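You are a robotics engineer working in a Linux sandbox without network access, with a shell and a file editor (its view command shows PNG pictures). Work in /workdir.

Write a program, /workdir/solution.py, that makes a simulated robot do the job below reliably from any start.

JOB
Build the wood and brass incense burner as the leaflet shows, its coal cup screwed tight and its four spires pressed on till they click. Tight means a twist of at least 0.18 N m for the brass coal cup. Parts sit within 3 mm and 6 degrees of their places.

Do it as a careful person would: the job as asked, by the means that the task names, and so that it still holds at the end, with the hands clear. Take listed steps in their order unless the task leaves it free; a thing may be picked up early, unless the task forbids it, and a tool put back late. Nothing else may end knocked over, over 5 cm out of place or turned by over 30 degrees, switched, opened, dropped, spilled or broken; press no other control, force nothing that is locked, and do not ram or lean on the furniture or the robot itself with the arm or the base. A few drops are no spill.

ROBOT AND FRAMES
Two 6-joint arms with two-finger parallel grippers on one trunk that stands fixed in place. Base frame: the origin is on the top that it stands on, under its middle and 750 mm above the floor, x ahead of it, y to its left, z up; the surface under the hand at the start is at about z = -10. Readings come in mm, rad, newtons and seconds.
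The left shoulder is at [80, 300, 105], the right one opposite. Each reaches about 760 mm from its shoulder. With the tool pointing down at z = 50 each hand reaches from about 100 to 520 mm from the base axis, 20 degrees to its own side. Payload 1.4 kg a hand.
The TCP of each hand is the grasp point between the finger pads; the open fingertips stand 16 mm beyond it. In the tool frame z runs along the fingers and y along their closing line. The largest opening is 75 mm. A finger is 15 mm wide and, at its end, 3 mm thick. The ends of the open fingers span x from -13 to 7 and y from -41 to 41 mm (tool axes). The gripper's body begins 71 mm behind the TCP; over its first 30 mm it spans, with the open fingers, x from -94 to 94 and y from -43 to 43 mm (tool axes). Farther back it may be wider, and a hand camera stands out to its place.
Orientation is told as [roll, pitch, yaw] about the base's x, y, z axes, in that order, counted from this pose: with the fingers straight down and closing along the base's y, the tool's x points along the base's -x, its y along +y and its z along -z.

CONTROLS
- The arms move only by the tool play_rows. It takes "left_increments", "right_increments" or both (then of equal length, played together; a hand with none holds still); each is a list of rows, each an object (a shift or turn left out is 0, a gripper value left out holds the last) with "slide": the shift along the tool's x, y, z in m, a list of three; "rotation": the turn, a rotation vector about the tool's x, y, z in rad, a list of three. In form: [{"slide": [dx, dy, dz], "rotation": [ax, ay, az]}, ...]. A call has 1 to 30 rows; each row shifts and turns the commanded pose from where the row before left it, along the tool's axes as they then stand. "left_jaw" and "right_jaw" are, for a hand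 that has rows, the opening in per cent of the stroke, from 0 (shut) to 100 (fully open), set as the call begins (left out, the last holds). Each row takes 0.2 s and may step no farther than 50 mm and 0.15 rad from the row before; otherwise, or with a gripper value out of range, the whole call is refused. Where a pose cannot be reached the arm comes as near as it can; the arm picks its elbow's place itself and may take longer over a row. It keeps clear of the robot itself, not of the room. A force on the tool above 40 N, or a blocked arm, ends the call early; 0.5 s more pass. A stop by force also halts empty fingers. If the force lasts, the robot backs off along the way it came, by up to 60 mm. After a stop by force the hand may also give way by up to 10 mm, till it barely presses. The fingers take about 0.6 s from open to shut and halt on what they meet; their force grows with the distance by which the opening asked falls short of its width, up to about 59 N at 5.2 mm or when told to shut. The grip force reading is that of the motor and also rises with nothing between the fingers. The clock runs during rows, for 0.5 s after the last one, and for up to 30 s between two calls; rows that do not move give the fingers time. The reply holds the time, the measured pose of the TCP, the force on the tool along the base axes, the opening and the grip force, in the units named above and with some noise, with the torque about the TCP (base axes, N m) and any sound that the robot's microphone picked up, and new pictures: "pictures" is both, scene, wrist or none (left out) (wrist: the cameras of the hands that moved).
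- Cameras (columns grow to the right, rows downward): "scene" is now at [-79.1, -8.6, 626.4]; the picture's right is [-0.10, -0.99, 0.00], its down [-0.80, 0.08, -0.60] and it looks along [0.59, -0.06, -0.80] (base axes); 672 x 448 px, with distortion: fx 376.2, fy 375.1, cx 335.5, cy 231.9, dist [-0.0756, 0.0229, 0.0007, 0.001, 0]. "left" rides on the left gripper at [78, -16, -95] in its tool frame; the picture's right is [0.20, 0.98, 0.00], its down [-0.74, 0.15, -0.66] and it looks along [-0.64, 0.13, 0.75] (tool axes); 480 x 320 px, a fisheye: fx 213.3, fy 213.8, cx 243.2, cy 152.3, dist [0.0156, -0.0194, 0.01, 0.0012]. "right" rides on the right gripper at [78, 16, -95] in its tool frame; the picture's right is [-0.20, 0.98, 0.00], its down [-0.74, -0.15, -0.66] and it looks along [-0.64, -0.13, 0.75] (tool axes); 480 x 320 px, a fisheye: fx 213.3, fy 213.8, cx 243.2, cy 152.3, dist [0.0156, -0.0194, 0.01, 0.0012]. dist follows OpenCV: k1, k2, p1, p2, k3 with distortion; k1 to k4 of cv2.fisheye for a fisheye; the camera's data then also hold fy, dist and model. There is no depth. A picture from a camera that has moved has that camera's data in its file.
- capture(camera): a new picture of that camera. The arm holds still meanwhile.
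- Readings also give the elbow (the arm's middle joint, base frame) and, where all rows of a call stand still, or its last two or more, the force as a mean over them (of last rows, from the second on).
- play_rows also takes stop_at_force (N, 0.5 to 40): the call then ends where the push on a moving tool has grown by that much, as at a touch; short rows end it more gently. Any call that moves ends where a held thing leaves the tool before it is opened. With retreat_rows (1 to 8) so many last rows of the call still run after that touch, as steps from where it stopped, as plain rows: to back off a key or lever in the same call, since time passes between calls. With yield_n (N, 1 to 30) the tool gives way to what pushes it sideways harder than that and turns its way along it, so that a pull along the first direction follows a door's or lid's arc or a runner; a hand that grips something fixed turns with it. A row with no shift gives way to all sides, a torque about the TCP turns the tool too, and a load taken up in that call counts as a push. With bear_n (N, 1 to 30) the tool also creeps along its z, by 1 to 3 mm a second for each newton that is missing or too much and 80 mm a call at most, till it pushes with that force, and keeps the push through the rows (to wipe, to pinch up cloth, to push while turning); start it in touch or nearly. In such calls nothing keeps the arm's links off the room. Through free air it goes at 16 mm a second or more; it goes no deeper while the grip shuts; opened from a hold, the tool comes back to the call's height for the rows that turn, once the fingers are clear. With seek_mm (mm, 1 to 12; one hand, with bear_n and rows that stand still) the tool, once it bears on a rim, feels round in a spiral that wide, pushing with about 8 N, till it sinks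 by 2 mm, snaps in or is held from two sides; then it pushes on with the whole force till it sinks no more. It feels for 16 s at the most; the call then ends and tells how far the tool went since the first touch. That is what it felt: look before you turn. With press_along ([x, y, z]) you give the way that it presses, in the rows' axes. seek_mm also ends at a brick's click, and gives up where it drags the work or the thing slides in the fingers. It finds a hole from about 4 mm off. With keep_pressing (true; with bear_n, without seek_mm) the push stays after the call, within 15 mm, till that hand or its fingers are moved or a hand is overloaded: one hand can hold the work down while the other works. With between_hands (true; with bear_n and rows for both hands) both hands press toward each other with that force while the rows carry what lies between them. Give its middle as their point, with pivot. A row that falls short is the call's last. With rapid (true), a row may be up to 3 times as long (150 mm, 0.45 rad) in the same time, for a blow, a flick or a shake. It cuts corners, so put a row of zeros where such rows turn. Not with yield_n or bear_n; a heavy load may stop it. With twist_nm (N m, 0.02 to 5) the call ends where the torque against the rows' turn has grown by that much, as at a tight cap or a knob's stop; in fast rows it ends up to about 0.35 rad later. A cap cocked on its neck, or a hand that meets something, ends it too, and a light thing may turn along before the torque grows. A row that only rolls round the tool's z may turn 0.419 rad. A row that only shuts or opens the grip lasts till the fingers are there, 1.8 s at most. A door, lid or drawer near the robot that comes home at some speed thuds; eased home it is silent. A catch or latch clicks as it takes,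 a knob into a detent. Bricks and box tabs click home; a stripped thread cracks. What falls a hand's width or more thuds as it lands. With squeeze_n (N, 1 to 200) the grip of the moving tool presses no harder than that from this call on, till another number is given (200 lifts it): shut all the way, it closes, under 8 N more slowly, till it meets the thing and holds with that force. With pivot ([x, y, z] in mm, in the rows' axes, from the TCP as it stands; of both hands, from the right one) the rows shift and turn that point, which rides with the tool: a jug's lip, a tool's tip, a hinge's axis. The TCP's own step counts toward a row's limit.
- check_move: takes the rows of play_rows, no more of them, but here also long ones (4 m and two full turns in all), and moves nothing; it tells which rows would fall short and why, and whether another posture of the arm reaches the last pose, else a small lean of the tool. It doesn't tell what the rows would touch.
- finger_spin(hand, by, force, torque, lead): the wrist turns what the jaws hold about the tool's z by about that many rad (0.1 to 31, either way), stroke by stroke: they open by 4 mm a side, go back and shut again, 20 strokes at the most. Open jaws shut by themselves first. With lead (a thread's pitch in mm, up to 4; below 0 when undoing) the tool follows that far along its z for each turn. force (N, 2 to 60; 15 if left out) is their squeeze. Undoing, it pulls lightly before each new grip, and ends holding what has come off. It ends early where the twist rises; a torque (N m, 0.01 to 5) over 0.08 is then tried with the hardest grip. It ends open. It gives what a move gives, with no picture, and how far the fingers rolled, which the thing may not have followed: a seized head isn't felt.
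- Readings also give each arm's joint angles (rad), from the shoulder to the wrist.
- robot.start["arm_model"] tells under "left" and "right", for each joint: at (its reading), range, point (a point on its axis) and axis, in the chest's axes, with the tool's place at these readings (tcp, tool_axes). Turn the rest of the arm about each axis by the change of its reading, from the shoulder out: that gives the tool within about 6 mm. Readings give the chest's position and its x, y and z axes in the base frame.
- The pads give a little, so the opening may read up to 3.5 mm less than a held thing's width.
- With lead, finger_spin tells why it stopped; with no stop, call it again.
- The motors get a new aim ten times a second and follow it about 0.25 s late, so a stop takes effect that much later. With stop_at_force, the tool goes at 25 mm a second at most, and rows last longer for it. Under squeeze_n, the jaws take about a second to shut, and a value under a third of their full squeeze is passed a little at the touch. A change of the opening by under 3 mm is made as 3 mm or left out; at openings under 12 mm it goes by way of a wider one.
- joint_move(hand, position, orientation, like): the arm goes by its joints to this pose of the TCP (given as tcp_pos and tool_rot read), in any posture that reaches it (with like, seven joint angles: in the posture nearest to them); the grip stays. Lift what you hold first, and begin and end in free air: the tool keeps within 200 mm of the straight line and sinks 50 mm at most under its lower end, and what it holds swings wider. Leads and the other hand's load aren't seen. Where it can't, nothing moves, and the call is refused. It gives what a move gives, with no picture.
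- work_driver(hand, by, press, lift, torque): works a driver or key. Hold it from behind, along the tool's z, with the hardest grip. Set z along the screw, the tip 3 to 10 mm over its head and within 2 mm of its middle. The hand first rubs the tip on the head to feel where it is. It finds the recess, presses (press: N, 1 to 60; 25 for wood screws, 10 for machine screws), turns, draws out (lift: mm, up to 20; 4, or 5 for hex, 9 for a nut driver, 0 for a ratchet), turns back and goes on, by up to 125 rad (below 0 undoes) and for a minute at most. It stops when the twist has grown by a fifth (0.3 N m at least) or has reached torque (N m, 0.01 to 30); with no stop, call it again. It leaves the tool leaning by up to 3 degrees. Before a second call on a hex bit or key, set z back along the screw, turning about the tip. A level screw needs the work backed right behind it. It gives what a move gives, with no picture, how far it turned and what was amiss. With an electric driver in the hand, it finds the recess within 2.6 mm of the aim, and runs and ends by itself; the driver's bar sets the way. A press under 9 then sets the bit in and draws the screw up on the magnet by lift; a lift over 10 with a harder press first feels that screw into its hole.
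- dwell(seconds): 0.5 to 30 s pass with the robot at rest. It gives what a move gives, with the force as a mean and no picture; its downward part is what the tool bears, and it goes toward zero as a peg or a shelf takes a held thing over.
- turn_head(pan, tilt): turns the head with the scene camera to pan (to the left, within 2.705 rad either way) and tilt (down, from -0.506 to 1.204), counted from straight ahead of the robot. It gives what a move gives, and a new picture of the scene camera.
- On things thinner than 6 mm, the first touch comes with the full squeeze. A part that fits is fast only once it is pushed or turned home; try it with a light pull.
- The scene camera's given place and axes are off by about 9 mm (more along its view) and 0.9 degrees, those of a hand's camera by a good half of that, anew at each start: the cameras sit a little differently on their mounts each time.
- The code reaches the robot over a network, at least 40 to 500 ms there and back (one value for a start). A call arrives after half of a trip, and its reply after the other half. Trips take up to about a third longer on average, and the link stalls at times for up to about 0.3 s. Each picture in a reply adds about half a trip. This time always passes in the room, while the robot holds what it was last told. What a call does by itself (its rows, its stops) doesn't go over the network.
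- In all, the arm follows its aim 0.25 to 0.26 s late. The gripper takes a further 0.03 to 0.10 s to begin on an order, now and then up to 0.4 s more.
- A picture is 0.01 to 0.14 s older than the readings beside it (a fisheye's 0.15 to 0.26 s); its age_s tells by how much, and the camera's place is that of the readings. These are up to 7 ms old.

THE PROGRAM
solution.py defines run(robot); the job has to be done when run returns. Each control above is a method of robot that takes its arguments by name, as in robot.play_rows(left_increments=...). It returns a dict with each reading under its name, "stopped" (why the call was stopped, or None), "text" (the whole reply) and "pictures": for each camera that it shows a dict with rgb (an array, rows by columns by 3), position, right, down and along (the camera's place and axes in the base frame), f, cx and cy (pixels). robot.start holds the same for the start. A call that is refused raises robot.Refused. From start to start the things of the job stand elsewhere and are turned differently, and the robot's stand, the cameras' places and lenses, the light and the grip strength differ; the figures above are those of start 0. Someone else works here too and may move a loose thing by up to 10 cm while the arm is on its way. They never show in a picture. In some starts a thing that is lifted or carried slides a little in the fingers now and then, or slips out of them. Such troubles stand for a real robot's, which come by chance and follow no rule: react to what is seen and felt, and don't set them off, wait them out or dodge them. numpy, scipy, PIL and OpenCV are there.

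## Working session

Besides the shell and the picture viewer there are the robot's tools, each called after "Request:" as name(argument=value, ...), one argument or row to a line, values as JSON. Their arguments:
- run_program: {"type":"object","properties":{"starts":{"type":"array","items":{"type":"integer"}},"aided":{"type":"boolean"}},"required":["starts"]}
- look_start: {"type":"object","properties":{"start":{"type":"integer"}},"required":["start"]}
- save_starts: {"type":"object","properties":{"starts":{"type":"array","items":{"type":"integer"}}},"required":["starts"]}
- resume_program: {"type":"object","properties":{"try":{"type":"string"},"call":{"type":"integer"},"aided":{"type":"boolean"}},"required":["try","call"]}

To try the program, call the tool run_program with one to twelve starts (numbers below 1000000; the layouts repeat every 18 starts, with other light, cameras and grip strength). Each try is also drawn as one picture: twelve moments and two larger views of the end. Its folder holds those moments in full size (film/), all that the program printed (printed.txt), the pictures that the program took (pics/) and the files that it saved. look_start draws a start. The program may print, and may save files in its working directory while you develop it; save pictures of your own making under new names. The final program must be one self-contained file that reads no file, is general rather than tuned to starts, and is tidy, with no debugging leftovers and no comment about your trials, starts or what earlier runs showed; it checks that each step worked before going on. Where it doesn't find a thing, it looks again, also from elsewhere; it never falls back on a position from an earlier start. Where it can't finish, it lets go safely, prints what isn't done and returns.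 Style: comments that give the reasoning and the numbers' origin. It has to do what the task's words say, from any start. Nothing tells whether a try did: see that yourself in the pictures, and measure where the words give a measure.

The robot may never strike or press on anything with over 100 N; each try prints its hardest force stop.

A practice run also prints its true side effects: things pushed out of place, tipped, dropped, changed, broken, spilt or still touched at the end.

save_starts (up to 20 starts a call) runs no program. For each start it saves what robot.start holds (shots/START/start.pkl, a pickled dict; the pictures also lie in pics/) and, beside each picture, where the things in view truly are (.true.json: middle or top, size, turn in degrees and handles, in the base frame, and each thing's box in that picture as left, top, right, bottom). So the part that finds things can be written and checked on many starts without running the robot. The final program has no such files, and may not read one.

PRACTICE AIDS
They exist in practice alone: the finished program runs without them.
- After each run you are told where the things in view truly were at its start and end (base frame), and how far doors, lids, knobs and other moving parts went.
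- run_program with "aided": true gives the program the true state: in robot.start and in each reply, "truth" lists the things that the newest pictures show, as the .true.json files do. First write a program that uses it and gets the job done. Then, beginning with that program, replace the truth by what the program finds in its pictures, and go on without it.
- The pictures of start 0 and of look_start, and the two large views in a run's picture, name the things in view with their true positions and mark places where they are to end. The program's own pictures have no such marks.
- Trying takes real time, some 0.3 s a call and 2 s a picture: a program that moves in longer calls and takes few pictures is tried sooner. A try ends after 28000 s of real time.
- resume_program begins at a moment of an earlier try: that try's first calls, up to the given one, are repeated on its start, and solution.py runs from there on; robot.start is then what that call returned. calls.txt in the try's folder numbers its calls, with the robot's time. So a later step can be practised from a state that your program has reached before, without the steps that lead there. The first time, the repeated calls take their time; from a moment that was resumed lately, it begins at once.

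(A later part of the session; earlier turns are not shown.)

```bash
cd /workdir && cat src/l_job.py
```

```text
# --------------------------------------------------------------------------------------
# The job.
# --------------------------------------------------------------------------------------

# Where a part is tried in turn, in mm along and across the camera's view, if it does not go
# in. The fits forgive 1.5 mm or more, and distance is what a picture tells least well.
PECKS = [(0, 0), (0, 0), (2, 0), (-2, 0), (0, 2), (0, -2), (4, 0), (-4, 0)]


class Job(Survey):

    def take(self, way):
        """Close a hand on a thing in the way that was planned, looking as it comes nearer."""
        hand, thing = way.hand, way.thing
        if norm(way.end[:3, 3] - thing.pose[:3, 3]) > 1:
            thing.restate(thing.kind.reversal)
        hold = inverse(thing.pose) @ way.tool
        self.travel(hand, hand.posture(backed(way.tool, 50)), 75)
        for distance in (20, 0, None):
            if thing not in self.look(hand, self.around(thing.middle, 110)):
                self.miss(thing)
            tool = thing.pose @ hold
            if (np.isinf(takings(self, hand, thing, hold, tool[None], 0)[0])
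                    or norm(motion(way.tool, tool)[3:]) > 35 * DEG):
                raise Mishap(f'the {thing.kind.name} needs another grip')
            if distance is not None:
                hand.nudge(backed(tool, distance), opening=wide(thing.kind, hold), still=1)
        hand.reach(tool, within=1.2)
        self.grasp(hand, thing)

    def miss(self, thing):
        """A close look has not shown a thing. From afar, cup and dome may have been mixed up."""
        if thing.kind is CUP and thing.parent is self.table:
            self.all(DOME)[0].lose()
        thing.lose()
        raise Mishap(f'the {thing.kind.name} is not where it was')

    def grasp(self, hand, thing):
        kind = thing.kind
        hand.move(opening=0, still=7, squeeze_n=200)
        if not hand.holds(thing):
            raise Mishap(f'the fingers closed to {hand.opening} mm on the {kind.name}')
        thing.attach(hand.tool)
        hand.held = thing
        # Closing pushes a thing a little; later it may slide or swivel between the pads.
        pads = inverse(thing.local) @ pose(8 * UP)
        thing.loosen(restated(variances([0.4, 2, 0.4], [2, 0.8, 2]), pads))
        thing.slack = restated(variances([4, 0.4, 4], [1.5, 10, 1.5]), pads)
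        if kind is not HEAD:  # the pads bring a round thing's axis midway between them
            self.belief.tie(hand.tool, thing, lambda held: np.array(
                [apply(held, UP * kind.hold)[1] / 0.3, held[1, 2] / (0.7 * DEG)]))

    def lift(self, hand, goal):
        """Raise the held thing straight up, till it is off any peg of its goal."""
        places = (goal.base.sees(hand.held) - goal.seats)[:, :3, 3]
        rise = max([goal.travel + 12 - z for *aside, z in places if norm(aside) < 12], default=25)
        for left in np.arange(rise, 0, -30):
            hand.nudge(shifted(hand.tool.pose, min(left, 30) * UP), step=5, still=1)
        self.check_hold(hand)

    def check_hold(self, hand, others=()):
        """Look at the held thing, and at others with it. Returns those seen."""
        thing = hand.held
        if not hand.holds(thing):
            raise Mishap(f'the {thing.kind.name} has slipped')
        thing.loosen(thing.slack / 400)
        return self.look(hand, [*others, thing])

    def place(self, hand, goal):
        """Carry the held thing to its best seat and let it down into it. Returns that seat."""
        thing, base = hand.held, goal.base
        costs = puttings(self, hand, thing, inverse(thing.local), goal, 0)
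        if np.isinf(costs.min()):
            raise Mishap(f'the {thing.kind.name} cannot reach its place as it is held')
        seat = goal.seats[costs.argmin()]
        others = [other for other in self.around((base.pose @ seat)[:3, 3], 90) if other is not thing]

        def tool(aim, height):
            return base.pose @ shifted(aim, height * UP) @ inverse(thing.local)

        def height():
            return (base.sees(thing) - seat)[2, 3]

        self.travel(hand, hand.posture(tool(seat, goal.travel + 15)))
        # The scene camera adds the distances that the hand's camera cannot tell well.
        seen = self.check_hold(hand, others) + self.look(None, others + [thing])
        foot, = self.all(FOOT)
        if base is not self.table and not any(other.rides_on(foot) for other in seen):
            self.miss(foot)
        hand.reach(tool(seat, goal.travel + 8), thing.local[:3, 3], 1.5)
        self.check_hold(hand, others)
        # A thing is in once it is nearer to its seat than to the lowest rim that could stop it.
        rim, rims = goal.travel, [goal.travel] + [TENON] * (thing.kind is HEAD)
        sunk = (min(rim, TENON) + THREAD * (thing.kind is CUP)) / 2 + 0.5
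        for along, across in PECKS:
            if rim < goal.travel:  # the head is on the rod, and only its turn can be wrong
                aim = spun(seat, (along + across / 2) * 1.5 * DEG)
            else:
                view = seat[:3, 3] - base.sees(hand.camera)[:3, 3]
                aim = shifted(seat, turn(Z, bearing(view)) @ [along, across, 0])
            hand.reach(tool(aim, rim + 3), thing.local[:3, 3])
            self.lower(hand, goal, aim)
            if height() > sunk - 2:
                self.check_hold(hand, others)
            if height() < sunk or base is self.table:
                return seat
            # That it stands on a rim tells its height, and so its distance from the camera.
            rim = min(rims, key=lambda level: abs(level - height()))
            if abs(rim - height()) < 5:
                self.belief.tie(base, thing, lambda held: ((held - seat)[2:3, 3] - rim) / 0.6)
            hand.exert(shifted(hand.tool.pose, 3 * UP), thing.local[:3, 3], 0)
        raise Mishap(f'the {thing.kind.name} does not go into its place')

    def lower(self, hand, goal, aim):
        """Let the held thing down till it bears with 3 N, too little to move or tip anything."""
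        thing = hand.held
        for _ in range(40):
            *aside, height = (goal.base.sees(thing) - aim)[:3, 3]
            if -hand.push()[Z] > 3 or height < -6:
                break
            guided = height < goal.travel - 3  # once it is in, its hole knows best where it belongs
            step = np.clip(height - 4 - TENON * (thing.kind is HEAD), 3, 15) if guided else 2.5
            place = [*np.multiply(aside, 0.6 * guided), height - step]
            hand.nudge(goal.base.pose @ shifted(aim, place) @ inverse(thing.local), step / 3 + 0.3)

    def release(self, hand, parent):
        """Leave the held thing on what it now stands on. Tells whether it is then seen there."""
        thing, hand.held = hand.held, None
        thing.attach(parent)
        thing.loosen(variances(1, 1.5))
        thing.slack = variances(4, 6) + thing.level(10, 8) * (parent is self.table)
        return self.let_go(hand, thing)

    def let_go(self, hand, thing):
        """Ease off, open the fingers and draw back. Tells whether the thing is then seen."""
        hand.exert(hand.tool.pose, 8 * UP, 0.5)
        hand.move(opening=wide(thing.kind, thing.sees(hand.tool)), still=3)
        hand.nudge(backed(hand.tool.pose, 45), still=1)
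        near = self.around(thing.middle, 90)
        return thing in self.look(hand, near) or thing in self.look(None, near)

    def screw(self, hand, cup, hold):
        """Turn the cup down its thread, stroke by stroke, till it is tight."""
        head, foot, seat = cup.parent, cup.parent.parent, cup.local
        point, angle, twist = inverse(hold)[:3, 3], 0, 0
        height = np.clip(apply(cup.sees(hand.tool), point)[2], 0, THREAD)

        def tool(angles):
            return spun(head.pose @ seat, angles) @ pose(max(height, 0) * UP) @ hold

        # A stroke goes as far as the arm can well go round the cup, half a turn at most.
        angles = np.arange(-18, 19) * 10 * DEG
        costs = awkwardness(self, hand, [tool(angles), shifted(tool(angles), 8 * UP)], cup, caution=0)
        runs = ndimage.label((costs < max(2.5, costs[18] + 1)) | (angles == 0))[0]
        low, high = angles[runs == runs[18]][[0, -1]]
        high = min(high, low + np.pi)
        for _ in range(int((THREAD / PITCH + 3) * 2 * np.pi / max(high - low, 0.5))):
            hand.move(opening=0, still=5, squeeze_n=30)
            while angle > low + 5 * DEG:
                step = min((6 if twist > 150 else 22) * DEG, angle - low)
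                angle, height = angle - step, height - PITCH * step / (2 * np.pi)
                # Each newton of push keeps the foot from spinning against 23 N mm.
                hand.exert(tool(angle), point, max(8, twist / 12))
                twist = max(hand.load[5], 0.7 * twist)  # single readings dip
                if twist > 360:  # friction alone reads up to 120 N mm, and 180 are asked
                    hand.exert(tool(angle + 15 * DEG), point, 8)  # let the wound-up arm relax
                    if height > 1.5:
                        raise Mishap('the coal cup jams before it is down')
                    return
            hand.exert(tool(angle), point, 0)
            hand.move(opening=75, still=1)
            back = np.linspace(angle, high, int((high - angle) / 0.13) + 2)
            hand.move(hand.chain(hand.posture(tool(back)))[-1], still=1)
            foot.loosen(foot.level(1, 1.5))  # the burner creeps a little with each stroke
            self.look(hand, [head, foot])
            angle = high
            hand.reach(tool(angle), point, 1.5)
        raise Mishap('the coal cup does not come tight')

    def press(self, hand, spire, hold):
        """Press the spire down its pin, harder and harder, till it clicks."""
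        tool, point = spire.pose @ hold, inverse(hold)[:3, 3]
        for force in range(4, 35, 3):  # push fits take up to about 25 N
            hand.exert(tool, point, force)
            if self.clicked():
                return hand.exert(tool, point, 2)
        raise Mishap('the spire does not click')

    def clicked(self):
        return 'snap' in self.heard or 'click' in self.heard

    def fasten(self, hand, head, seat):
        """Screw or press on the held thing. It is let go whatever happens, for a pull on it
        might lift the whole burner."""
        thing, hand.held, foot = hand.held, None, head.parent
        hold = thing.sees(hand.tool)
        self.seat(thing, head, spun(seat, bearing((inverse(seat) @ head.sees(thing))[:3, 0])))
        try:
            (self.screw if thing.kind is CUP else self.press)(hand, thing, hold)
            thing.fitted = True
        finally:
            thing.fitted |= thing.kind is SPIRE and self.clicked()
            foot.loosen(foot.level(2, 2.5) if thing.kind is CUP else foot.level(0.5, 0.5))
            self.let_go(hand, thing)

    def pin_for(self, spire, head, pins):
        """Where a spire that stands loosely on a pin is to be pressed on. Upright, it can reach
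        any pin, so it leaves its own to the lying ones if they could hardly reach another."""
        pins = sorted(pins, key=lambda pin: norm((head.sees(spire) - pin)[:3, 3]))
        lying = [other for other in self.all(SPIRE) if other.parent is self.table]
        spire.parent = None  # it is out of the way by then
        gains = [min([8] + [direct_way(self, other, Goal(SPIRE, head, [pin])).cost
                            for other in lying]) for pin in pins]
        spire.parent = head
        costs = [direct_way(self, spire, Goal(SPIRE, head, [pin])).cost for pin in pins]
        return pins[np.argmax(gains - 0.3 * np.array(costs) + 1.5 * np.eye(len(pins))[0])]

    def advance(self, kind):
        """Make the next move with the parts of one kind: into a seat, or else to a better spot."""
        (base,), seats = self.all(SEATS[kind][0]), SEATS[kind][1]
        left = [thing for thing in self.all(kind) if not thing.fitted]
        hand = next((hand for hand in self.hands if hand.held), None)
        left = [hand.held] if hand else [thing for thing in left if thing.parent is base][:1] or left
        seats = self.vacant(left[0], base, seats)
        if kind is PILLAR:  # the far sockets first, while nothing stands before them
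            seats = [max(seats, key=lambda seat: norm((base.pose @ seat)[:2, 3]))]
        elif kind is SPIRE and left[0].parent is base:
            seats = [self.pin_for(left[0], base, seats)]
        goal = Goal(kind, base, seats)
        if not hand:
            self.heard = ''
            if kind in (CUP, SPIRE) and self.sits(left[0], base, seats[0], THREAD + 2):
                way = direct_way(self, left[0], goal)
                if not way.hand:
                    raise Mishap(f'no hand can reach the {kind.name}')
                self.take(way)
                return self.fasten(way.hand, base, seats[0])
            way = plan(self, left, goal)
            self.take(way)
            hand = way.hand
            self.lift(hand, goal)
            goal = way.goal
        elif self.setbacks % 2 == 0:  # this grip has failed twice, so it is changed
            goal = self.refuge(hand) or goal
        thing, seat = hand.held, self.place(hand, goal)
        upright = lean(hand.tool.pose) > 120 * DEG  # a level wrist is too soft to press with
        if goal.base is base and (kind is CUP or kind is SPIRE and (upright or self.clicked())):
            return self.fasten(hand, base, seat)
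        if not self.release(hand, goal.base):
            self.miss(thing)
        if goal.base is base and kind is not SPIRE:
            if not self.sits(thing, base, seat, 2):
                raise Mishap(f'the {kind.name} does not sit right')
            thing.fitted = True

    def sits(self, thing, base, seat, height):
        """Whether a thing is in a seat, with some margin to the 3 mm and 6 degrees allowed."""
        off = inverse(seat) @ base.sees(thing)
        return (thing.parent is base and norm(off[:2, 3]) < 2.5 and off[2, 3] < height
                and lean(off) < 4.5 * DEG)

    def refuge(self, hand):
        """A goal on the table that the held thing can reach, if there is one."""
        thing = hand.held
        spots = list(free_spots(self, thing))
        if spots:
            goal = Goal(thing.kind, self.table, spots)
            if np.isfinite(puttings(self, hand, thing, inverse(thing.local), goal).min()):
                return goal
        return None

    def disengage(self):
        """After a mishap, get the hands free of whatever they are at."""
        for hand in self.hands:
            thing = hand.held
            if thing and hand.holds(thing):
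                kind, seats = SEATS[thing.kind]
                self.lift(hand, Goal(thing.kind, self.all(kind)[0], seats))
            elif not hand.parked():
                if thing:
                    thing.lose()
                hand.held = None
                hand.play(opening=hand.opening + 18, still=5)  # what has fallen comes to rest
                if self.clearance(hand, hand.linkage.angles, hand.opening) < 15:
                    hand.nudge(backed(hand.tool.pose, 40), still=1)

    def build(self):
        self.take_stock()
        for kind in SEATS:
            parts = self.all(kind)
            for _ in range(8 + 5 * len(parts)):  # moves, with room for detours and setbacks
                done = sum(thing.fitted for thing in parts)
                try:
                    for thing in self.stock:  # the later parts too, so as not to run into them
                        if thing.kind in SEATS or thing.kind is FOOT:
                            self.find(thing)
                    self.advance(kind)
                except Mishap as mishap:
                    print(f'Taking it up anew: {mishap}.')
                    self.setbacks += 1
                    with contextlib.suppress(Mishap):
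                        self.disengage()
                if sum(thing.fitted for thing in parts) > done:
                    self.setbacks = 0
                if all(thing.fitted for thing in parts):
                    break
            else:
                raise Failure(f'the {kind.name} cannot be fitted')

    def withdraw(self):
        """Set down what is still held, and take the hands away."""
        for hand in self.hands:
            with contextlib.suppress(Mishap):
                goal = hand.held and self.refuge(hand)
                if goal:
                    self.place(hand, goal)
                    self.release(hand, self.table)
            with contextlib.suppress(Mishap):
                self.park(hand)


def run(robot):
    job = Job(robot)
    try:
        job.build()
        print('The incense burner is built.')
    except Failure as failure:
        left = [thing.kind.name for kind in SEATS for thing in job.all(kind) if not thing.fitted]
        print(f'Giving up: {failure}. Not fitted: {", ".join(left)}.')
    job.withdraw()
```

```bash
cd /workdir && cat src/a_geometry.py src/e_arm.py src/g_hand.py
```

```text
import collections
import contextlib
import functools
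import itertools

import cv2
import numpy as np
from scipy import ndimage
from scipy.linalg import block_diag
from scipy.sparse.csgraph import dijkstra
from scipy.spatial import ConvexHull
from scipy.spatial.transform import Rotation

# --------------------------------------------------------------------------------------
# Poses are 4 x 4 matrices in mm, alone or in stacks. A small motion is six numbers:
# a shift and a rotation vector.
# --------------------------------------------------------------------------------------

UP = np.array([0.0, 0.0, 1.0])
DOWN = np.diag([-1.0, 1.0, -1.0])  # the tool's axes at roll = pitch = yaw = 0
DEG = np.pi / 180
X, Y, Z = range(3)


def turn(axis, angle):
    """The rotation matrices about X, Y or Z."""
    result = np.tile(np.eye(3), np.shape(angle) + (1, 1))
    i, j = (axis + 1) % 3, (axis + 2) % 3
    result[..., i, i] = result[..., j, j] = np.cos(angle)
    result[..., j, i], result[..., i, j] = np.sin(angle), -np.sin(angle)
    return result


def rot(vector):
    return cv2.Rodrigues(np.array(vector, float))[0]


def rotvec(matrix):
    return Rotation.from_matrix(matrix).as_rotvec()


def norm(v):
    return np.sqrt(np.square(v).sum(-1))


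def unit(v):
    return np.asarray(v, float) / np.maximum(norm(v), 1e-9)[..., None]


def wrap(angle, period=2 * np.pi):
    return (angle + period / 2) % period - period / 2


def swing(a, b):
    """The shortest turn that takes the direction a to b, as a rotation vector."""
    axis = np.cross(a, b)
    return unit(axis) * np.arctan2(norm(axis), np.dot(a, b))


def pose(place=(0, 0, 0), axes=np.eye(3)):
    stack = np.broadcast_shapes(np.shape(place)[:-1], np.shape(axes)[:-2])
    result = np.tile(np.eye(4), stack + (1, 1))
    result[..., :3, :3], result[..., :3, 3] = axes, place
    return result


def inverse(frame):
    return np.linalg.inv(frame)


def apply(frame, points):
    points = np.asarray(points, float)
    if points.ndim == 1:
        return frame[..., :3, :3] @ points + frame[..., :3, 3]
    return points @ np.swapaxes(frame[..., :3, :3], -1, -2) + frame[..., None, :3, 3]


def shifted(frame, shift):
    return pose(frame[..., :3, 3] + shift, frame[..., :3, :3])


def spun(frame, angle):
    """The pose turned about its own z."""
    return frame @ pose(axes=turn(Z, angle))


def about(point, axes):
    """The motion that turns by a rotation matrix about a point."""
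    return pose(point - axes @ point, axes)


def nudged(frame, motion):
    """The pose after a small motion along its own axes."""
    return frame @ pose(motion[:3], rot(motion[3:]))


def motion(start, end):
    """The small motion that nudges one pose into another."""
    step = inverse(start) @ end
    return np.r_[step[:3, 3], rotvec(step[:3, :3])]


def adjoint(frame):
    """The matrix that restates a small motion of a pose about the origin of its parent."""
    axes = frame[:3, :3]
    return np.block([[axes, np.cross(frame[:3, 3], axes.T).T], [0 * axes, axes]])


def bearing(vector):
    return np.arctan2(vector[..., 1], vector[..., 0])


def lean(frame):
    """The angle between a pose's z and that of its parent."""
    return np.arccos(np.clip(frame[..., 2, 2], -1, 1))


def between(a, b, share):
    axes = a[:3, :3] @ rot(share * motion(a, b)[3:])
    return pose(a[:3, 3] + share * (b[:3, 3] - a[:3, 3]), axes)


# --------------------------------------------------------------------------------------
# The arms: their kinematics, and the calls that move them.
# --------------------------------------------------------------------------------------

# From robot.start["arm_model"]: each joint's axis, its angle at zero, and the next link.
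JOINTS = [(Z, 0, (20, 0, 0)), (Y, 0, (0, 0, 264)), (Y, -np.pi / 2, (245, 0, 60)),
          (Y, -np.pi / 2, (0, 0, -74)), (X, 0, (0, 0, 0)), (Z, 0, (-44, 0, -166.3))]
# The joints' ranges. The elbow is straight at 0.24, where the arm would lose its way.
LOWEST = np.array([-2.58, -1.535, 0.42, -1.535, -1.535, -2.059])
HIGHEST = np.array([2.58, 2.059, 3.054, 1.535, 1.535, 2.059])
# N mm for each radian that a joint is held off its command, as pressing on the table shows.
STIFFNESS = np.array([78, 78, 78, 10, 10, 10]) * 1e3
ROW_UNITS = np.repeat([1000, 1], 3)


def room(postures):
    """How far postures are from the nearest end of a joint."""
    return np.minimum(postures - LOWEST, HIGHEST - postures).min(-1)


class Mishap(Exception):
    """A step did not go as it should, and has to be taken up anew."""


class Failure(Exception):
    """The job cannot be finished."""


class Arm:
    """One arm in the terms of its motors' readings."""

    def __init__(self, link, name, side):
        self.link, self.name, self.side = link, name, side
        self.base = np.array([60.0, 300.0 * side, 105.0])
        self.hear(link.reply)
        self.command = self.read  # rows add up on the commanded pose, which no reading tells
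        self.adrift = True  # so it is only roughly known at first, and after a stop

    def hear(self, reply):
        axes = Rotation.from_euler('xyz', reply[self.name + '_tool_rot']).as_matrix() @ DOWN
        self.read = pose(reply[self.name + '_tcp_pos'], axes)
        self.load = np.r_[reply[self.name + '_wrist_force'],
                          1e3 * np.array(reply[self.name + '_wrist_torque'])]
        self.opening = reply[self.name + '_grip_width']

    def chain(self, angles):
        """The poses of the six links, each at its joint, and of the tool."""
        angles = np.asarray(angles, float)
        place, axes, frames = self.base, np.eye(3), []
        for number, (axis, zero, link) in enumerate(JOINTS):
            axes = axes @ turn(axis, angles[..., number] + zero)
            frames.append(pose(place, axes))
            place = place + axes @ np.array(link, float)
        return frames + [pose(place, axes @ DOWN)]

    def solve(self, tool):
        """The joint angles, elbow up. Out of reach, the elbow comes out straight."""
        axes = tool[..., :3, :3] @ DOWN
        wrist = tool[..., :3, 3] - axes @ np.array(JOINTS[5][2]) - self.base
        first = bearing(wrist)
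        rest = turn(Z, -first) @ axes
        pitch = np.arctan2(rest[..., 0, 2], rest[..., 2, 2])
        out = norm(wrist[..., :2]) - JOINTS[0][2][0] - JOINTS[3][2][2] * np.sin(pitch)
        high = wrist[..., 2] - JOINTS[3][2][2] * np.cos(pitch)
        upper, fore = norm(JOINTS[1][2]), norm(JOINTS[2][2])
        bend = np.arccos(np.clip((out ** 2 + high ** 2 - upper ** 2 - fore ** 2)
                                 / (2 * upper * fore), -1, 1))
        shoulder = np.arctan2(out, high) - np.arctan2(fore * np.sin(bend),
                                                      upper + fore * np.cos(bend))
        elbow = bend + np.arcsin(JOINTS[2][2][2] / fore)
        return np.stack([first, shoulder, elbow, pitch + np.pi - shoulder - elbow,
                         -np.arcsin(np.clip(rest[..., 1, 2], -1, 1)),
                         np.arctan2(rest[..., 1, 0], rest[..., 1, 1])], -1)

    def jacobian(self, angles):
        """The tool's shift and turn along the base axes (rows) for each joint (columns)."""
        *links, tool = self.chain(angles)
        axes = np.array([link[:3, joint[0]] for link, joint in zip(links, JOINTS)])
        return np.c_[np.cross(axes, tool[:3, 3] - np.array(links)[:, :3, 3]), axes].T

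    def lag(self):
        return self.solve(self.command) - self.solve(self.read)

    def give(self, point=(0, 0, 0), angles=None):
        """The joints' lag (rows) for each force and torque that a point of the tool exerts."""
        angles = self.solve(self.read) if angles is None else angles
        shift = adjoint(pose(-self.chain(angles)[-1][:3, :3] @ point))
        return (shift @ self.jacobian(angles) / STIFFNESS).T

    def recall(self):
        """After a call that ended early, the load tells where the command has been left."""
        self.command = self.chain(self.solve(self.read) - self.give() @ self.load)[-1]
        self.adrift = True

    def anchor(self):
        """In free air, a joint_move to the commanded pose makes sure of it again. That control
        falls short near the joints' ends."""
        if room(self.solve(self.command)) > 0.15:
            angles = Rotation.from_matrix(self.command[:3, :3] @ DOWN).as_euler('xyz')
            with contextlib.suppress(Mishap):
                self.link.call('joint_move', hand=self.name, position=self.command[:3, 3].tolist(),
                               orientation=angles.tolist(),
                               like=self.link.reply[self.name + '_joint angles'])
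                self.adrift = False

    def play(self, poses=(), opening=None, still=0, **options):
        """Command these poses, one a row. Returns why the arm stopped short, or None."""
        poses = [*poses] + [self.command, *poses][-1:] * still
        if opening is not None:
            options[self.name + '_jaw'] = float(np.clip(opening / 0.75, 0, 100))
        for first in range(0, len(poses), 30):
            rows = options[self.name + '_increments'] = []
            command = self.command
            for aim in poses[first:first + 30]:
                # The robot takes four decimals; the next row makes up for the rounding.
                step = (motion(command, aim) / ROW_UNITS).round(4)
                rows.append({'slide': step[:3].tolist(), 'rotation': step[3:].tolist()})
                command = nudged(command, step * ROW_UNITS)
            reply = self.link.call('play_rows', **options)
            self.command = command
            trouble = reply['stopped'] or next(
                (reply[key] for key in reply if 'out of reach' in key), None)
            if trouble:
                self.recall()
                if 'now the measured one' in trouble:
                    self.command, self.adrift = self.read, False
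                return str(trouble)
        return None

    def move(self, poses=(), **options):
        trouble = self.play(poses, **options)
        if trouble:
            raise Mishap(f'the {self.name} arm stopped: {trouble}')

    def line(self, end, step=25, angle=0.1):
        """Poses along a straight way from the commanded pose, at most a step apart."""
        way = motion(self.command, end)
        count = int(max(norm(way[:3]) / step, norm(way[3:]) / angle)) + 1
        return [between(self.command, end, (i + 1) / count) for i in range(count)]

    def sweep(self, postures, step=40, angle=0.13):
        """Poses through joint postures, easing off at each so that the soft arm does not swing."""
        poses, start = [], self.solve(self.command)
        for end in postures:
            for count in itertools.count(1):
                shares = (1 - np.cos(np.linspace(0, np.pi, count + 1))) / 2
                way = self.chain(start + shares[:, None] * (end - start))[-1]
                steps = inverse(way[:-1]) @ way[1:]
                if norm(steps[:, :3, 3]).max() < step and norm(rotvec(steps[:, :3, :3])).max() < angle:
                    break
            poses, start = poses + list(way[1:]), end
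        return poses


# --------------------------------------------------------------------------------------
# The hands, in true poses.
# --------------------------------------------------------------------------------------

# Balls that cover an arm, from its pictures: the link (6 is the tool), the place, the radius.
ARM_BALLS = ([(1, (0, 0, z), 48) for z in (130, 175, 220, 264)]
             + [(2, (x, 0, 60), 44) for x in (50, 100, 150, 200, 245)]
             + [(3, (0, 0, -74), 42), (3, (55, 0, -65), 44), (6, (-44, 0, -125), 40)]
             + [(6, (x, y, -82), 22) for x in (-78, -55, -33, -10) for y in (-27, 0, 27)])
PARKED = np.array([0, -0.7, 1.8, 0.4, 0, 0])  # reared up, out of the scene camera's view


@functools.lru_cache(None)
def finger_balls(opening):
    """Rows of x, y, z and radius for balls that fill both fingers."""
    sections, balls = np.array(FINGER_SECTIONS)[::-1], []
    for z in (14, 8, 1, -7, -17, -29, -43, -59):
        rear, front, inner, outer = (np.interp(z, sections[:, 0], column) for column in sections.T[1:])
        radius = (outer - inner) / 2 + 0.5
        count = int((front - rear) / max(2 * radius, 6)) + 1
        balls += [(x, side * (opening + inner + outer) / 2, z, radius) for side in (1, -1)
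                  for x in np.linspace(rear + radius, front - radius, count)]
    return np.array(balls)


class Hand(Arm):
    """An arm with its gripper and its camera, moved by where they are believed to be."""

    def __init__(self, link, belief, name, side):
        super().__init__(link, name, side)
        self.linkage = Linkage(belief, self)
        self.tool = Frame(belief, self.linkage, pose(), variances(2, 0.7))
        mount = inverse(self.read) @ View(link.reply['pictures'][name]).given
        self.camera = Frame(belief, self.tool, mount, variances([3.5, 3.5, 7], 0.4))
        root = np.array([0, 0, -95])  # where the camera's bracket leaves the gripper
        self.cover = ARM_BALLS + [(6, root + share * (mount[:3, 3] - root), radius)
                                  for share, radius in ((0.3, 14), (0.6, 14), (1, 26))]
        self.held = None

    def parked(self):
        return norm(self.solve(self.command) - PARKED) < 0.15

    def holds(self, thing):
        """Whether the opening suits a thing; the pads give by up to 3.5 mm."""
        return -5 < self.opening - thing.kind.span(thing.sees(self.tool)) < 3

    def posture(self, tools):
        """The joint readings that put the tool at these true poses."""
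        ends = inverse(self.linkage.parent.pose) @ tools @ inverse(self.tool.local)
        angles = self.solve(shifted(ends, self.base))
        return angles - self.linkage.bend(angles)

    def balls(self, postures, opening=None, skin=None):
        """Middles and radii of balls that cover the arm, and if asked its fingers and load."""
        stand = self.linkage.parent.pose @ pose(-self.base)
        links = [stand @ link for link in self.chain(postures + self.linkage.bend(postures))]
        links[6] = links[6] @ self.tool.local
        middles = [apply(links[link], [place]) for link, place, _ in self.cover]
        radii = [radius for *_, radius in self.cover]
        if opening is not None:
            middles.append(apply(links[6], finger_balls(round(opening))[:, :3]))
            radii += list(finger_balls(round(opening))[:, 3])
        if skin is not None:
            middles.append(apply(links[6], skin))
            radii += [3] * len(skin)
        return np.concatenate(middles, -2), np.array(radii)

    def nudge(self, tool, step=8, **options):
        """Move the command by as much as the tool is off a pose."""
        angles = self.solve(self.command) + self.posture(tool) - self.solve(self.read)
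        angles = np.clip(angles, LOWEST - 0.1 * np.eye(6)[2], HIGHEST)
        self.move(self.line(self.chain(angles)[-1], step), **options)

    def burden(self):
        """The joints' lag under the weight of the held thing."""
        if not self.held:
            return 0
        kind = self.held.kind
        return self.give(apply(self.held.local, kind.body.middle))[:, Z] * kind.weight

    def push(self):
        """The force and torque that the held thing's lower end exerts, or else the fingertips.

        The joints' lag tells this better than the force reading. Friction blurs it by 0.3
        degrees and the command by 0.7 mm, so the likeliest push is taken, not the exact one."""
        give = self.give(self.held.local[:3, 3] if self.held else 8 * UP)
        likely = np.diag([4.0, 4, 15, 100, 100, 300]) ** 2
        blur = inverse(self.jacobian(self.solve(self.read)))[:, :3] * (3 if self.adrift else 0.7)
        spread = give @ likely @ give.T + blur @ blur.T + np.eye(6) * (0.3 * DEG) ** 2
        return likely @ give.T @ inverse(spread) @ (self.lag() - self.burden())

    def reach(self, tool, point=(0, 0, 8), within=0.6):
        """Bring a point of the tool to its place, though the joints stick and slip."""
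        for _ in range(8):
            if norm((apply(tool, point) - apply(self.tool.pose, point)) * [1, 1, 0.6]) < within:
                break
            self.nudge(tool)
            if norm(self.push()[:3]) > 7:
                raise Mishap(f'the {self.name} hand met something on its way')

    def exert(self, tool, point, force):
        """Take a pose in which a point of the tool presses down with a force.

        A command that merely went deeper would make the soft wrist push sideways too."""
        angles = self.posture(tool)
        angles = np.clip(angles - force * self.give(point, angles)[:, Z], LOWEST, HIGHEST)
        self.move(self.line(self.chain(angles)[-1], 5, 0.13))
```

```bash
cd /workdir && cat src/f_belief.py src/h_world.py
```

```text
# --------------------------------------------------------------------------------------
# What is where. Arms and cameras are off by far more than the fits allow, so one Kalman
# filter estimates their errors together with the poses of all things.
# --------------------------------------------------------------------------------------

def variances(shifts, degrees):
    """The covariance of a small motion, from its standard deviations."""
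    return np.diag(np.r_[np.ones(3) * shifts, np.ones(3) * degrees * DEG] ** 2)


def restated(spread, frame):
    """The covariance of a pose's small motion, restated for that of its parent."""
    return adjoint(frame) @ spread @ adjoint(frame).T


class Belief:
    """The joint covariance of the errors of all frames."""

    def __init__(self):
        self.frames, self.cov = [], np.zeros((0, 0))

    def add(self, frame, spread):
        self.frames.append(frame)
        self.cov = np.pad(self.cov, (0, len(spread)))
        frame.slot = slice(len(self.cov) - len(spread), len(self.cov))
        self.cov[frame.slot, frame.slot] = spread

    def slopes(self, a, b):
        """The small motion of frame b, as seen from a, that each error gives."""
        return adjoint(inverse(b.pose)) @ (b.slopes() - a.slopes())

    def spread(self, a, b):
        slopes = self.slopes(a, b)
        return slopes @ self.cov @ slopes.T

    def chain(self, a, b):
        """The frames whose errors change the pose of b as seen from a."""
        slopes = self.slopes(a, b)
        return {frame for frame in self.frames if abs(slopes[:, frame.slot]).max() > 1e-6}

    def slack(self, frames):
        """What mishaps to these frames would add to the covariance."""
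        return block_diag(*[frame.slack * (frame in frames) for frame in self.frames])

    def learn(self, a, b, found, after, noise):
        """Take in a fit of b's pose seen from a, which narrowed spread + noise down to after."""
        illusion = np.zeros(6)  # the share of the surprise that is put down to the fit itself
        for _ in range(3):  # the slopes change a little as the frames move
            slopes = self.slopes(a, b)
            before = slopes @ self.cov @ slopes.T + noise
            gain = self.cov @ slopes.T @ inverse(before)
            surprise = motion(nudged(a.sees(b), illusion), found)
            illusion += noise @ inverse(before) @ surprise
            for frame in self.frames:
                frame.correct(gain[frame.slot] @ surprise)
        self.cov -= gain @ (before - after) @ gain.T
        self.cov = (self.cov + self.cov.T) / 2

    def tie(self, a, b, misses):
        """Take in that misses(b's pose seen from a), in standard deviations, are about zero."""
        values = np.array([misses(nudged(a.sees(b), step)) for step in 1e-5 * np.eye(7, 6)])
        slopes = (values[:6] - values[6]).T / 1e-5 @ self.slopes(a, b)
        gain = self.cov @ slopes.T @ inverse(slopes @ self.cov @ slopes.T + np.eye(len(slopes)))
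        for frame in self.frames:
            frame.correct(-gain[frame.slot] @ values[6])
        self.cov -= gain @ slopes @ self.cov


class Frame:
    """An uncertain pose that rides on its parent, if it has one.

    Its slack is the covariance of a mishap that may have moved it unnoticed."""

    def __init__(self, belief, parent, local, spread):
        self.belief, self.parent, self.local, self.slack = belief, parent, local, 0 * spread
        belief.add(self, spread)

    @property
    def pose(self):
        return self.parent.pose @ self.local if self.parent else self.local

    def rides_on(self, other):
        return self is other or bool(self.parent) and self.parent.rides_on(other)

    def sees(self, other):
        return inverse(self.pose) @ other.pose

    def own_slopes(self):
        return adjoint(self.pose)

    def slopes(self):
        """Its small motion about the base's origin for each error of the belief."""
        slopes = self.parent.slopes() if self.parent else np.zeros((6, len(self.belief.cov)))
        slopes[:, self.slot] = self.own_slopes()
        return slopes

    def correct(self, error):
        self.local = nudged(self.local, error)

    def loosen(self, spread):
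        self.belief.cov[self.slot, self.slot] += spread

    def put(self, parent, local, spread):
        """Forget where it was."""
        self.parent, self.local = parent, local
        self.belief.cov[self.slot] = self.belief.cov[:, self.slot] = 0
        self.loosen(spread)

    def attach(self, parent):
        """From now on it rides on another frame, with all the doubt that lies between them."""
        change = np.eye(len(self.belief.cov))
        change[self.slot] = self.belief.slopes(parent, self)
        self.belief.cov = change @ self.belief.cov @ change.T
        self.parent, self.local = parent, parent.sees(self)


class Linkage(Frame):
    """An arm's end on its stand. Each joint is off its reading by a fixed offset, by a sag
    that grows with the lever of the hand's weight, and by play that changes as it moves."""

    OFFSET = np.array([1.5, 1.5, 1.5, 2.5, 2.5, 2.5]) * DEG
    SAG = np.array([0.01, 0.6, 0.6, 1.0, 1.0, 0.01]) * DEG  # for 300 mm of lever
    PLAY = np.array([0.12, 0.12, 0.12, 0.22, 0.22, 0.22]) * DEG

    def __init__(self, belief, arm):
        self.arm, self.errors = arm, np.zeros((3, 6))
        self.angles = arm.solve(arm.read)
        stand = Frame(belief, None, pose(arm.base), variances(4, [1, 1, 0.01]))
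        spread = np.diag(np.r_[self.OFFSET, self.SAG, self.PLAY] ** 2)
        super().__init__(belief, stand, shifted(arm.read, -arm.base), spread)
        self.slack = np.diag(np.r_[2 * self.PLAY, np.zeros(6), 2 * self.PLAY] ** 2)

    def levers(self, angles):
        *links, tool = self.arm.chain(angles)
        weight = apply(tool, [-44, 0, -120])  # the gripper's motor
        return np.stack([np.cross(link[..., :3, joint[0]], weight - link[..., :3, 3])[..., 2]
                         for link, joint in zip(links, JOINTS)], -1) / 300

    def bend(self, angles):
        """What the joints truly stand at, beyond these readings."""
        offset, sag, play = self.errors
        return offset + sag * self.levers(angles) + play

    def own_slopes(self):
        joints = (adjoint(self.parent.pose @ pose(self.local[:3, 3]))
                  @ self.arm.jacobian(self.angles + self.bend(self.angles)))
        return np.hstack([joints, joints * self.levers(self.angles), joints])

    def correct(self, error):
        self.errors += error.reshape(3, 6)
        self.local = shifted(self.arm.chain(self.angles + self.bend(self.angles))[-1], -self.arm.base)

    def follow(self):
        """Take in the arm's new reading. The farther it went, the less is known of its play."""
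        angles = self.arm.solve(self.arm.read)
        kept = np.exp(-norm(angles - self.angles) / 0.25)
        self.angles, cov = angles, self.belief.cov
        play = slice(self.slot.stop - 6, self.slot.stop)
        cov[play] *= kept
        cov[:, play] *= kept
        cov[play, play] += np.diag((1 - kept ** 2) * self.PLAY ** 2)
        self.errors[2] *= kept
        self.correct(np.zeros(18))


class Thing(Frame):
    """A thing of some kind. It has no parent as long as its place is not known."""

    def __init__(self, belief, kind):
        super().__init__(belief, None, pose(), variances(1, 1))
        self.kind, self.fitted = kind, False

    @property
    def known(self):
        return self.parent.known if isinstance(self.parent, Thing) else bool(self.parent)

    @property
    def middle(self):
        return apply(self.pose, self.kind.body.middle)

    def level(self, shift, degrees, unevenness=0.01):
        """The covariance of its sliding and turning on a level face."""
        return restated(variances([shift, shift, unevenness], [unevenness, unevenness, degrees]),
                        inverse(self.pose) @ pose(self.middle))

    def lose(self):
        """Its place is no longer known. The last one is kept, to begin the search with."""
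        self.parent, self.local = None, self.pose

    def restate(self, change):
        """Take it to lie another way round, with the same doubts about its place."""
        slopes = np.eye(len(self.belief.cov))
        slopes[self.slot, self.slot] = adjoint(inverse(change))
        self.belief.cov = slopes @ self.belief.cov @ slopes.T
        self.local, self.slack = self.local @ change, restated(self.slack, inverse(change))


# --------------------------------------------------------------------------------------
# The table with all that is on it: looking at it, and keeping clear of it.
# --------------------------------------------------------------------------------------

# The robot's own fixed parts: the camera's pole, and the arms' feet on their plates.
FIXTURES = ([Body(FINGER, [(0, 0), (52, 0), (52, 80), (38, 90), (38, 250), (0, 250)]),
             Body(FINGER, [(0, 0), (60, 0), (60, 450), (0, 450)], at=(-45, 0, 250))]
            + [Body(FINGER, [(0, 0), (45, 0), (45, 60), (62, 75), (62, 148), (0, 148)], at=(60, y, 0))
               for y in (300, -300)]
            + [Body(FINGER, [(0, 0), (42, 0), (42, 14), (0, 14)], True, (60, y + dy, -10))
               for y in (300, -300) for dy in (-60, 0, 60)])
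SEEN = 0.45  # a thing is taken as seen when this share of its edges lies where it should


class World:
    """The link to the robot, and all that is known of it and of the things."""

    def __init__(self, robot):
        self.robot, self.reply = robot, robot.start
        self.belief = Belief()
        # The top lies up to a centimetre under the base's origin.
        self.table = Frame(self.belief, None, pose(-5 * UP), variances([0.01, 0.01, 4], 0.01))
        self.hands = [Hand(self, self.belief, 'left', 1), Hand(self, self.belief, 'right', -1)]
        self.neck = Frame(self.belief, None, pose(), variances(0, 0))
        self.eye = Frame(self.belief, self.neck, pose(), variances([6, 6, 12], 0.8))
        self.stock = [Thing(self.belief, kind) for kind in
                      [LEAFLET, FOOT, HEAD, HOLDER, TIN, CUP, DOME, SPINDLE] + [PILLAR, SPIRE] * 4]
        self.heard = ''
        self.setbacks, self.dice = 0, np.random.default_rng(0)
        for hand in self.hands:
            self.see_fingers(hand, View(robot.start['pictures'][hand.name]))

    @property
    def things(self):
        return [thing for thing in self.stock if thing.known]

    def all(self, kind):
        return [thing for thing in self.stock if thing.kind is kind]

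    def call(self, control, **arguments):
        try:
            self.reply = getattr(self.robot, control)(**arguments)
        except self.robot.Refused as refusal:
            raise Mishap(f'{control} was refused: {refusal}') from refusal
        self.heard += str(self.reply.get('heard') or '')
        for hand in self.hands:
            hand.hear(self.reply)
            hand.linkage.follow()
        return self.reply

    def picture(self, hand=None):
        """A new picture from a hand's camera, or from the scene camera, and that camera."""
        name = hand.name if hand else 'scene'
        view = View(self.robot.capture(camera=name)['pictures'][name])
        if not hand:
            self.neck.local = view.given
        return view, hand.camera if hand else self.eye

    def see_fingers(self, hand, view):
        """The fingers' outline tells how the camera sits on its mount."""
        noise = variances(0.3, 0.2)
        fit = Fit(view, [(fingers(hand.opening, 3), hand.camera.sees(hand.tool))],
                  self.belief.spread(hand.camera, hand.tool) + noise)
        if fit.quality > SEEN:
            self.belief.learn(hand.camera, hand.tool, fit.frame, fit.spread, noise)

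    def scene(self, camera, but=()):
        """All that a camera may have in view, in its frame."""
        eye = inverse(camera.pose)
        scene = [(thing.kind.shape, eye @ thing.pose) for thing in self.things if thing not in but]
        for hand in self.hands:
            middles, radii = hand.balls(hand.linkage.angles)
            count = len(ARM_BALLS) if camera is hand.camera else None
            scene += [(fingers(hand.opening), eye @ hand.tool.pose),
                      (Shape([Balls(middles[:count], radii[:count])]), eye)]
        return scene

    def orient(self, view, camera, thing):
        """Which way a lying thing points is hard to tell from afar, so a close look tries others."""
        spread = self.belief.spread(camera, thing) + thing.level(5, 10)
        scene = self.scene(camera, [thing])

        def quality(change):
            return Fit(view, [(thing.kind.shape, camera.sees(thing) @ change)] + scene,
                       restated(spread, inverse(change))).quality

        present = quality(pose())
        if present < 0.8:
            best = max(inverse(thing.pose) @ about(thing.middle, turn(Z, SPINS)) @ thing.pose, key=quality)
            if quality(best) > max(present + 0.1, 0.6):
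                thing.restate(best)

    def see(self, view, camera, thing):
        """Correct the belief by a thing's outline.

        Returns how well it fits, 0 if it is not there, or None if it is hidden."""
        if view.fisheye and thing.parent is self.table and lean(thing.pose) > 20 * DEG:
            self.orient(view, camera, thing)
        start = camera.sees(thing)
        # What a fit cannot know: the model's size is good to 0.3 per cent, which tells as distance.
        middle = thing.kind.body.middle
        noise = variances(0.15, 0.25)
        noise[:3, :3] += np.outer(*[0.003 * (inverse(start)[:3, 3] - middle)] * 2)
        noise = restated(noise, pose(middle))
        scene = [(thing.kind.shape, start)] + self.scene(camera, [thing])
        tight = self.belief.spread(camera, thing) + noise
        # What is fitted, or shown by other things in this picture to be in place, has not moved.
        doubted = (self.belief.chain(camera, thing) - view.confirmed
                   - {other for other in self.stock if other.fitted})
        slack, slopes = self.belief.slack(doubted), self.belief.slopes(camera, thing)
        fit, loose = Fit(view, scene, tight), Fit(view, scene, tight + slopes @ slack @ slopes.T)
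        if (loose.quality > max(SEEN, fit.quality - 0.03)
                and loose.evidence(loose.prior) > loose.evidence(tight) + 5):
            fit = loose
        if fit.quality <= SEEN or fit.surprise() > 40:
            return 0 if fit.visible() else None
        self.belief.cov += slack * (fit is loose)
        self.belief.learn(camera, thing, fit.frame, fit.spread, noise)
        view.confirmed |= doubted
        return fit.quality

    def look(self, hand, things):
        """Take a picture and look for these things in it, in their order. Returns those seen."""
        view, camera = self.picture(hand)
        return [thing for thing in things if self.see(view, camera, thing)]

    def around(self, place, reach):
        """The things near a place, the large ones, which fix the camera's pose best, first."""
        near = [thing for thing in self.things if thing.kind not in (LEAFLET, TIN)
                and norm(thing.middle - place) < reach + thing.kind.body.extent]
        return sorted(near, key=lambda thing: -thing.kind.body.extent)

    def gaps(self, points, but=()):
        """How far points are from the nearest fixture or thing."""
        gaps = np.min([body.distance(points) for body in FIXTURES], 0)
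        for thing in self.things:
            if thing not in but:
                local = apply(inverse(thing.pose), points)
                for body in thing.kind.shape.bodies:
                    gaps = np.minimum(gaps, body.distance(local))
        return gaps

    def clearance(self, hand, postures, opening, but=(), skin=None):
        """How near the arm, and the skin of what it holds, come to anything in each posture."""
        middles, radii = hand.balls(postures, opening, skin)
        bulky = len(hand.cover)
        heights = middles[..., 2] - self.table.pose[2, 3]
        # Fingers and load may all but touch the table.
        heights[..., bulky:] += 14 * (heights[..., bulky:] - radii[bulky:] + 1.5)
        gaps = np.minimum(heights, self.gaps(middles, but))
        other = self.hands[hand is self.hands[0]]
        for middle, radius in zip(*other.balls(PARKED)):
            gaps[..., :bulky] = np.minimum(gaps[..., :bulky],
                                           norm(middles[..., :bulky, :] - middle) - radius - 20)
        own = norm(middles[..., :4, :] - middles[..., bulky - 1:bulky, :]) - radii[:4] - 16
        return np.minimum((gaps - radii).min(-1), own.min(-1))  # own: camera against upper arm

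    def stops(self, hand, end):
        """Postures by which a way may leave its end: over it, round about, and drawn in."""
        shifts = np.vstack([np.outer([40, 80, 130, 190, 260], UP),
                            self.dice.normal(UP, 0.8, (40, 3)) * np.linspace(20, 140, 40)[:, None]])
        raised = np.clip(hand.solve(shifted(hand.chain(end)[-1], shifts)),
                         np.minimum(end, LOWEST + 0.1), np.maximum(end, HIGHEST - 0.06))
        return np.vstack([raised, [end[0], -0.25, 1.4, 1.3, 0, 0], [end[0], *PARKED[1:]]])

    def route(self, hand, goal, opening):
        """Postures that lead to a goal high over the things, by the shortest way that is clear."""
        ends = np.array([hand.solve(hand.command), goal])
        skin = apply(hand.held.local, hand.held.kind.skin) if hand.held else None
        places = hand.chain(ends)[-1][:, :3, 3]
        tight = self.clearance(hand, ends, opening, [hand.held], skin)

        def risk(postures):
            """The cost of coming within 30 mm of things, or within 110 mm of the table, where
            one may have been moved to. Less is asked near the way's ends."""
            tools = hand.chain(postures)[-1]
            offsets = tools[:, None, :3, 3] - places
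            gaps = self.clearance(hand, postures, opening, [hand.held], skin)
            wish = np.minimum(30, (tight + 0.25 * norm(offsets)).min(1))
            low = apply(tools, [[0, 0, 16]] if skin is None else skin)[..., 2].min(1)
            sunk = np.minimum(110, 0.8 * norm(offsets[..., :2]).min(1)) - low
            return np.where(gaps < np.minimum(wish - 3, wish / 3), np.inf,
                            np.maximum(wish - gaps - 2, 0) / 4 + np.maximum(sunk, 0) / 20)

        stops = np.vstack([ends] + [self.stops(hand, end) for end in ends])
        lengths, risks = norm(stops[:, None] - stops) + 0.15, risk(stops)
        # A leg is checked in full only once it is part of the way that seems best.
        costs, checked = lengths + np.maximum(risks[:, None], risks), set()
        while True:
            totals, onward = dijkstra(costs, indices=1, return_predecessors=True)
            if np.isinf(totals[0]):
                raise Mishap(f'there is no clear way for the {hand.name} arm')
            way = [0]
            while way[-1] != 1:
                way.append(onward[way[-1]])
            legs = set(zip(way, way[1:])) - checked
            if not legs:
                return stops[way[1:]]
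            for a, b in legs:
                leg = np.linspace(stops[a], stops[b], int(lengths[a, b] / 0.035))
                costs[a, b] = lengths[a, b] + risk(leg).max()
            checked |= legs

    def travel(self, hand, goal, opening=None):
        """Go to a posture through free air, with the other arm out of the way."""
        other = self.hands[hand is self.hands[0]]
        if goal is not PARKED:
            self.park(other)
        for _ in range(3):
            way = self.route(hand, goal, max(hand.opening, opening or 0))
            trouble = hand.play(hand.sweep(way, *((30, 0.11) if hand.held else ())), opening, 1)
            if not trouble:
                return hand.anchor()
            if self.reply['stopped']:  # a row that merely fell short is worth another try
                break
        raise Mishap(f'the {hand.name} arm stopped: {trouble}')

    def park(self, hand):
        if not hand.parked():
            self.travel(hand, PARKED)
```

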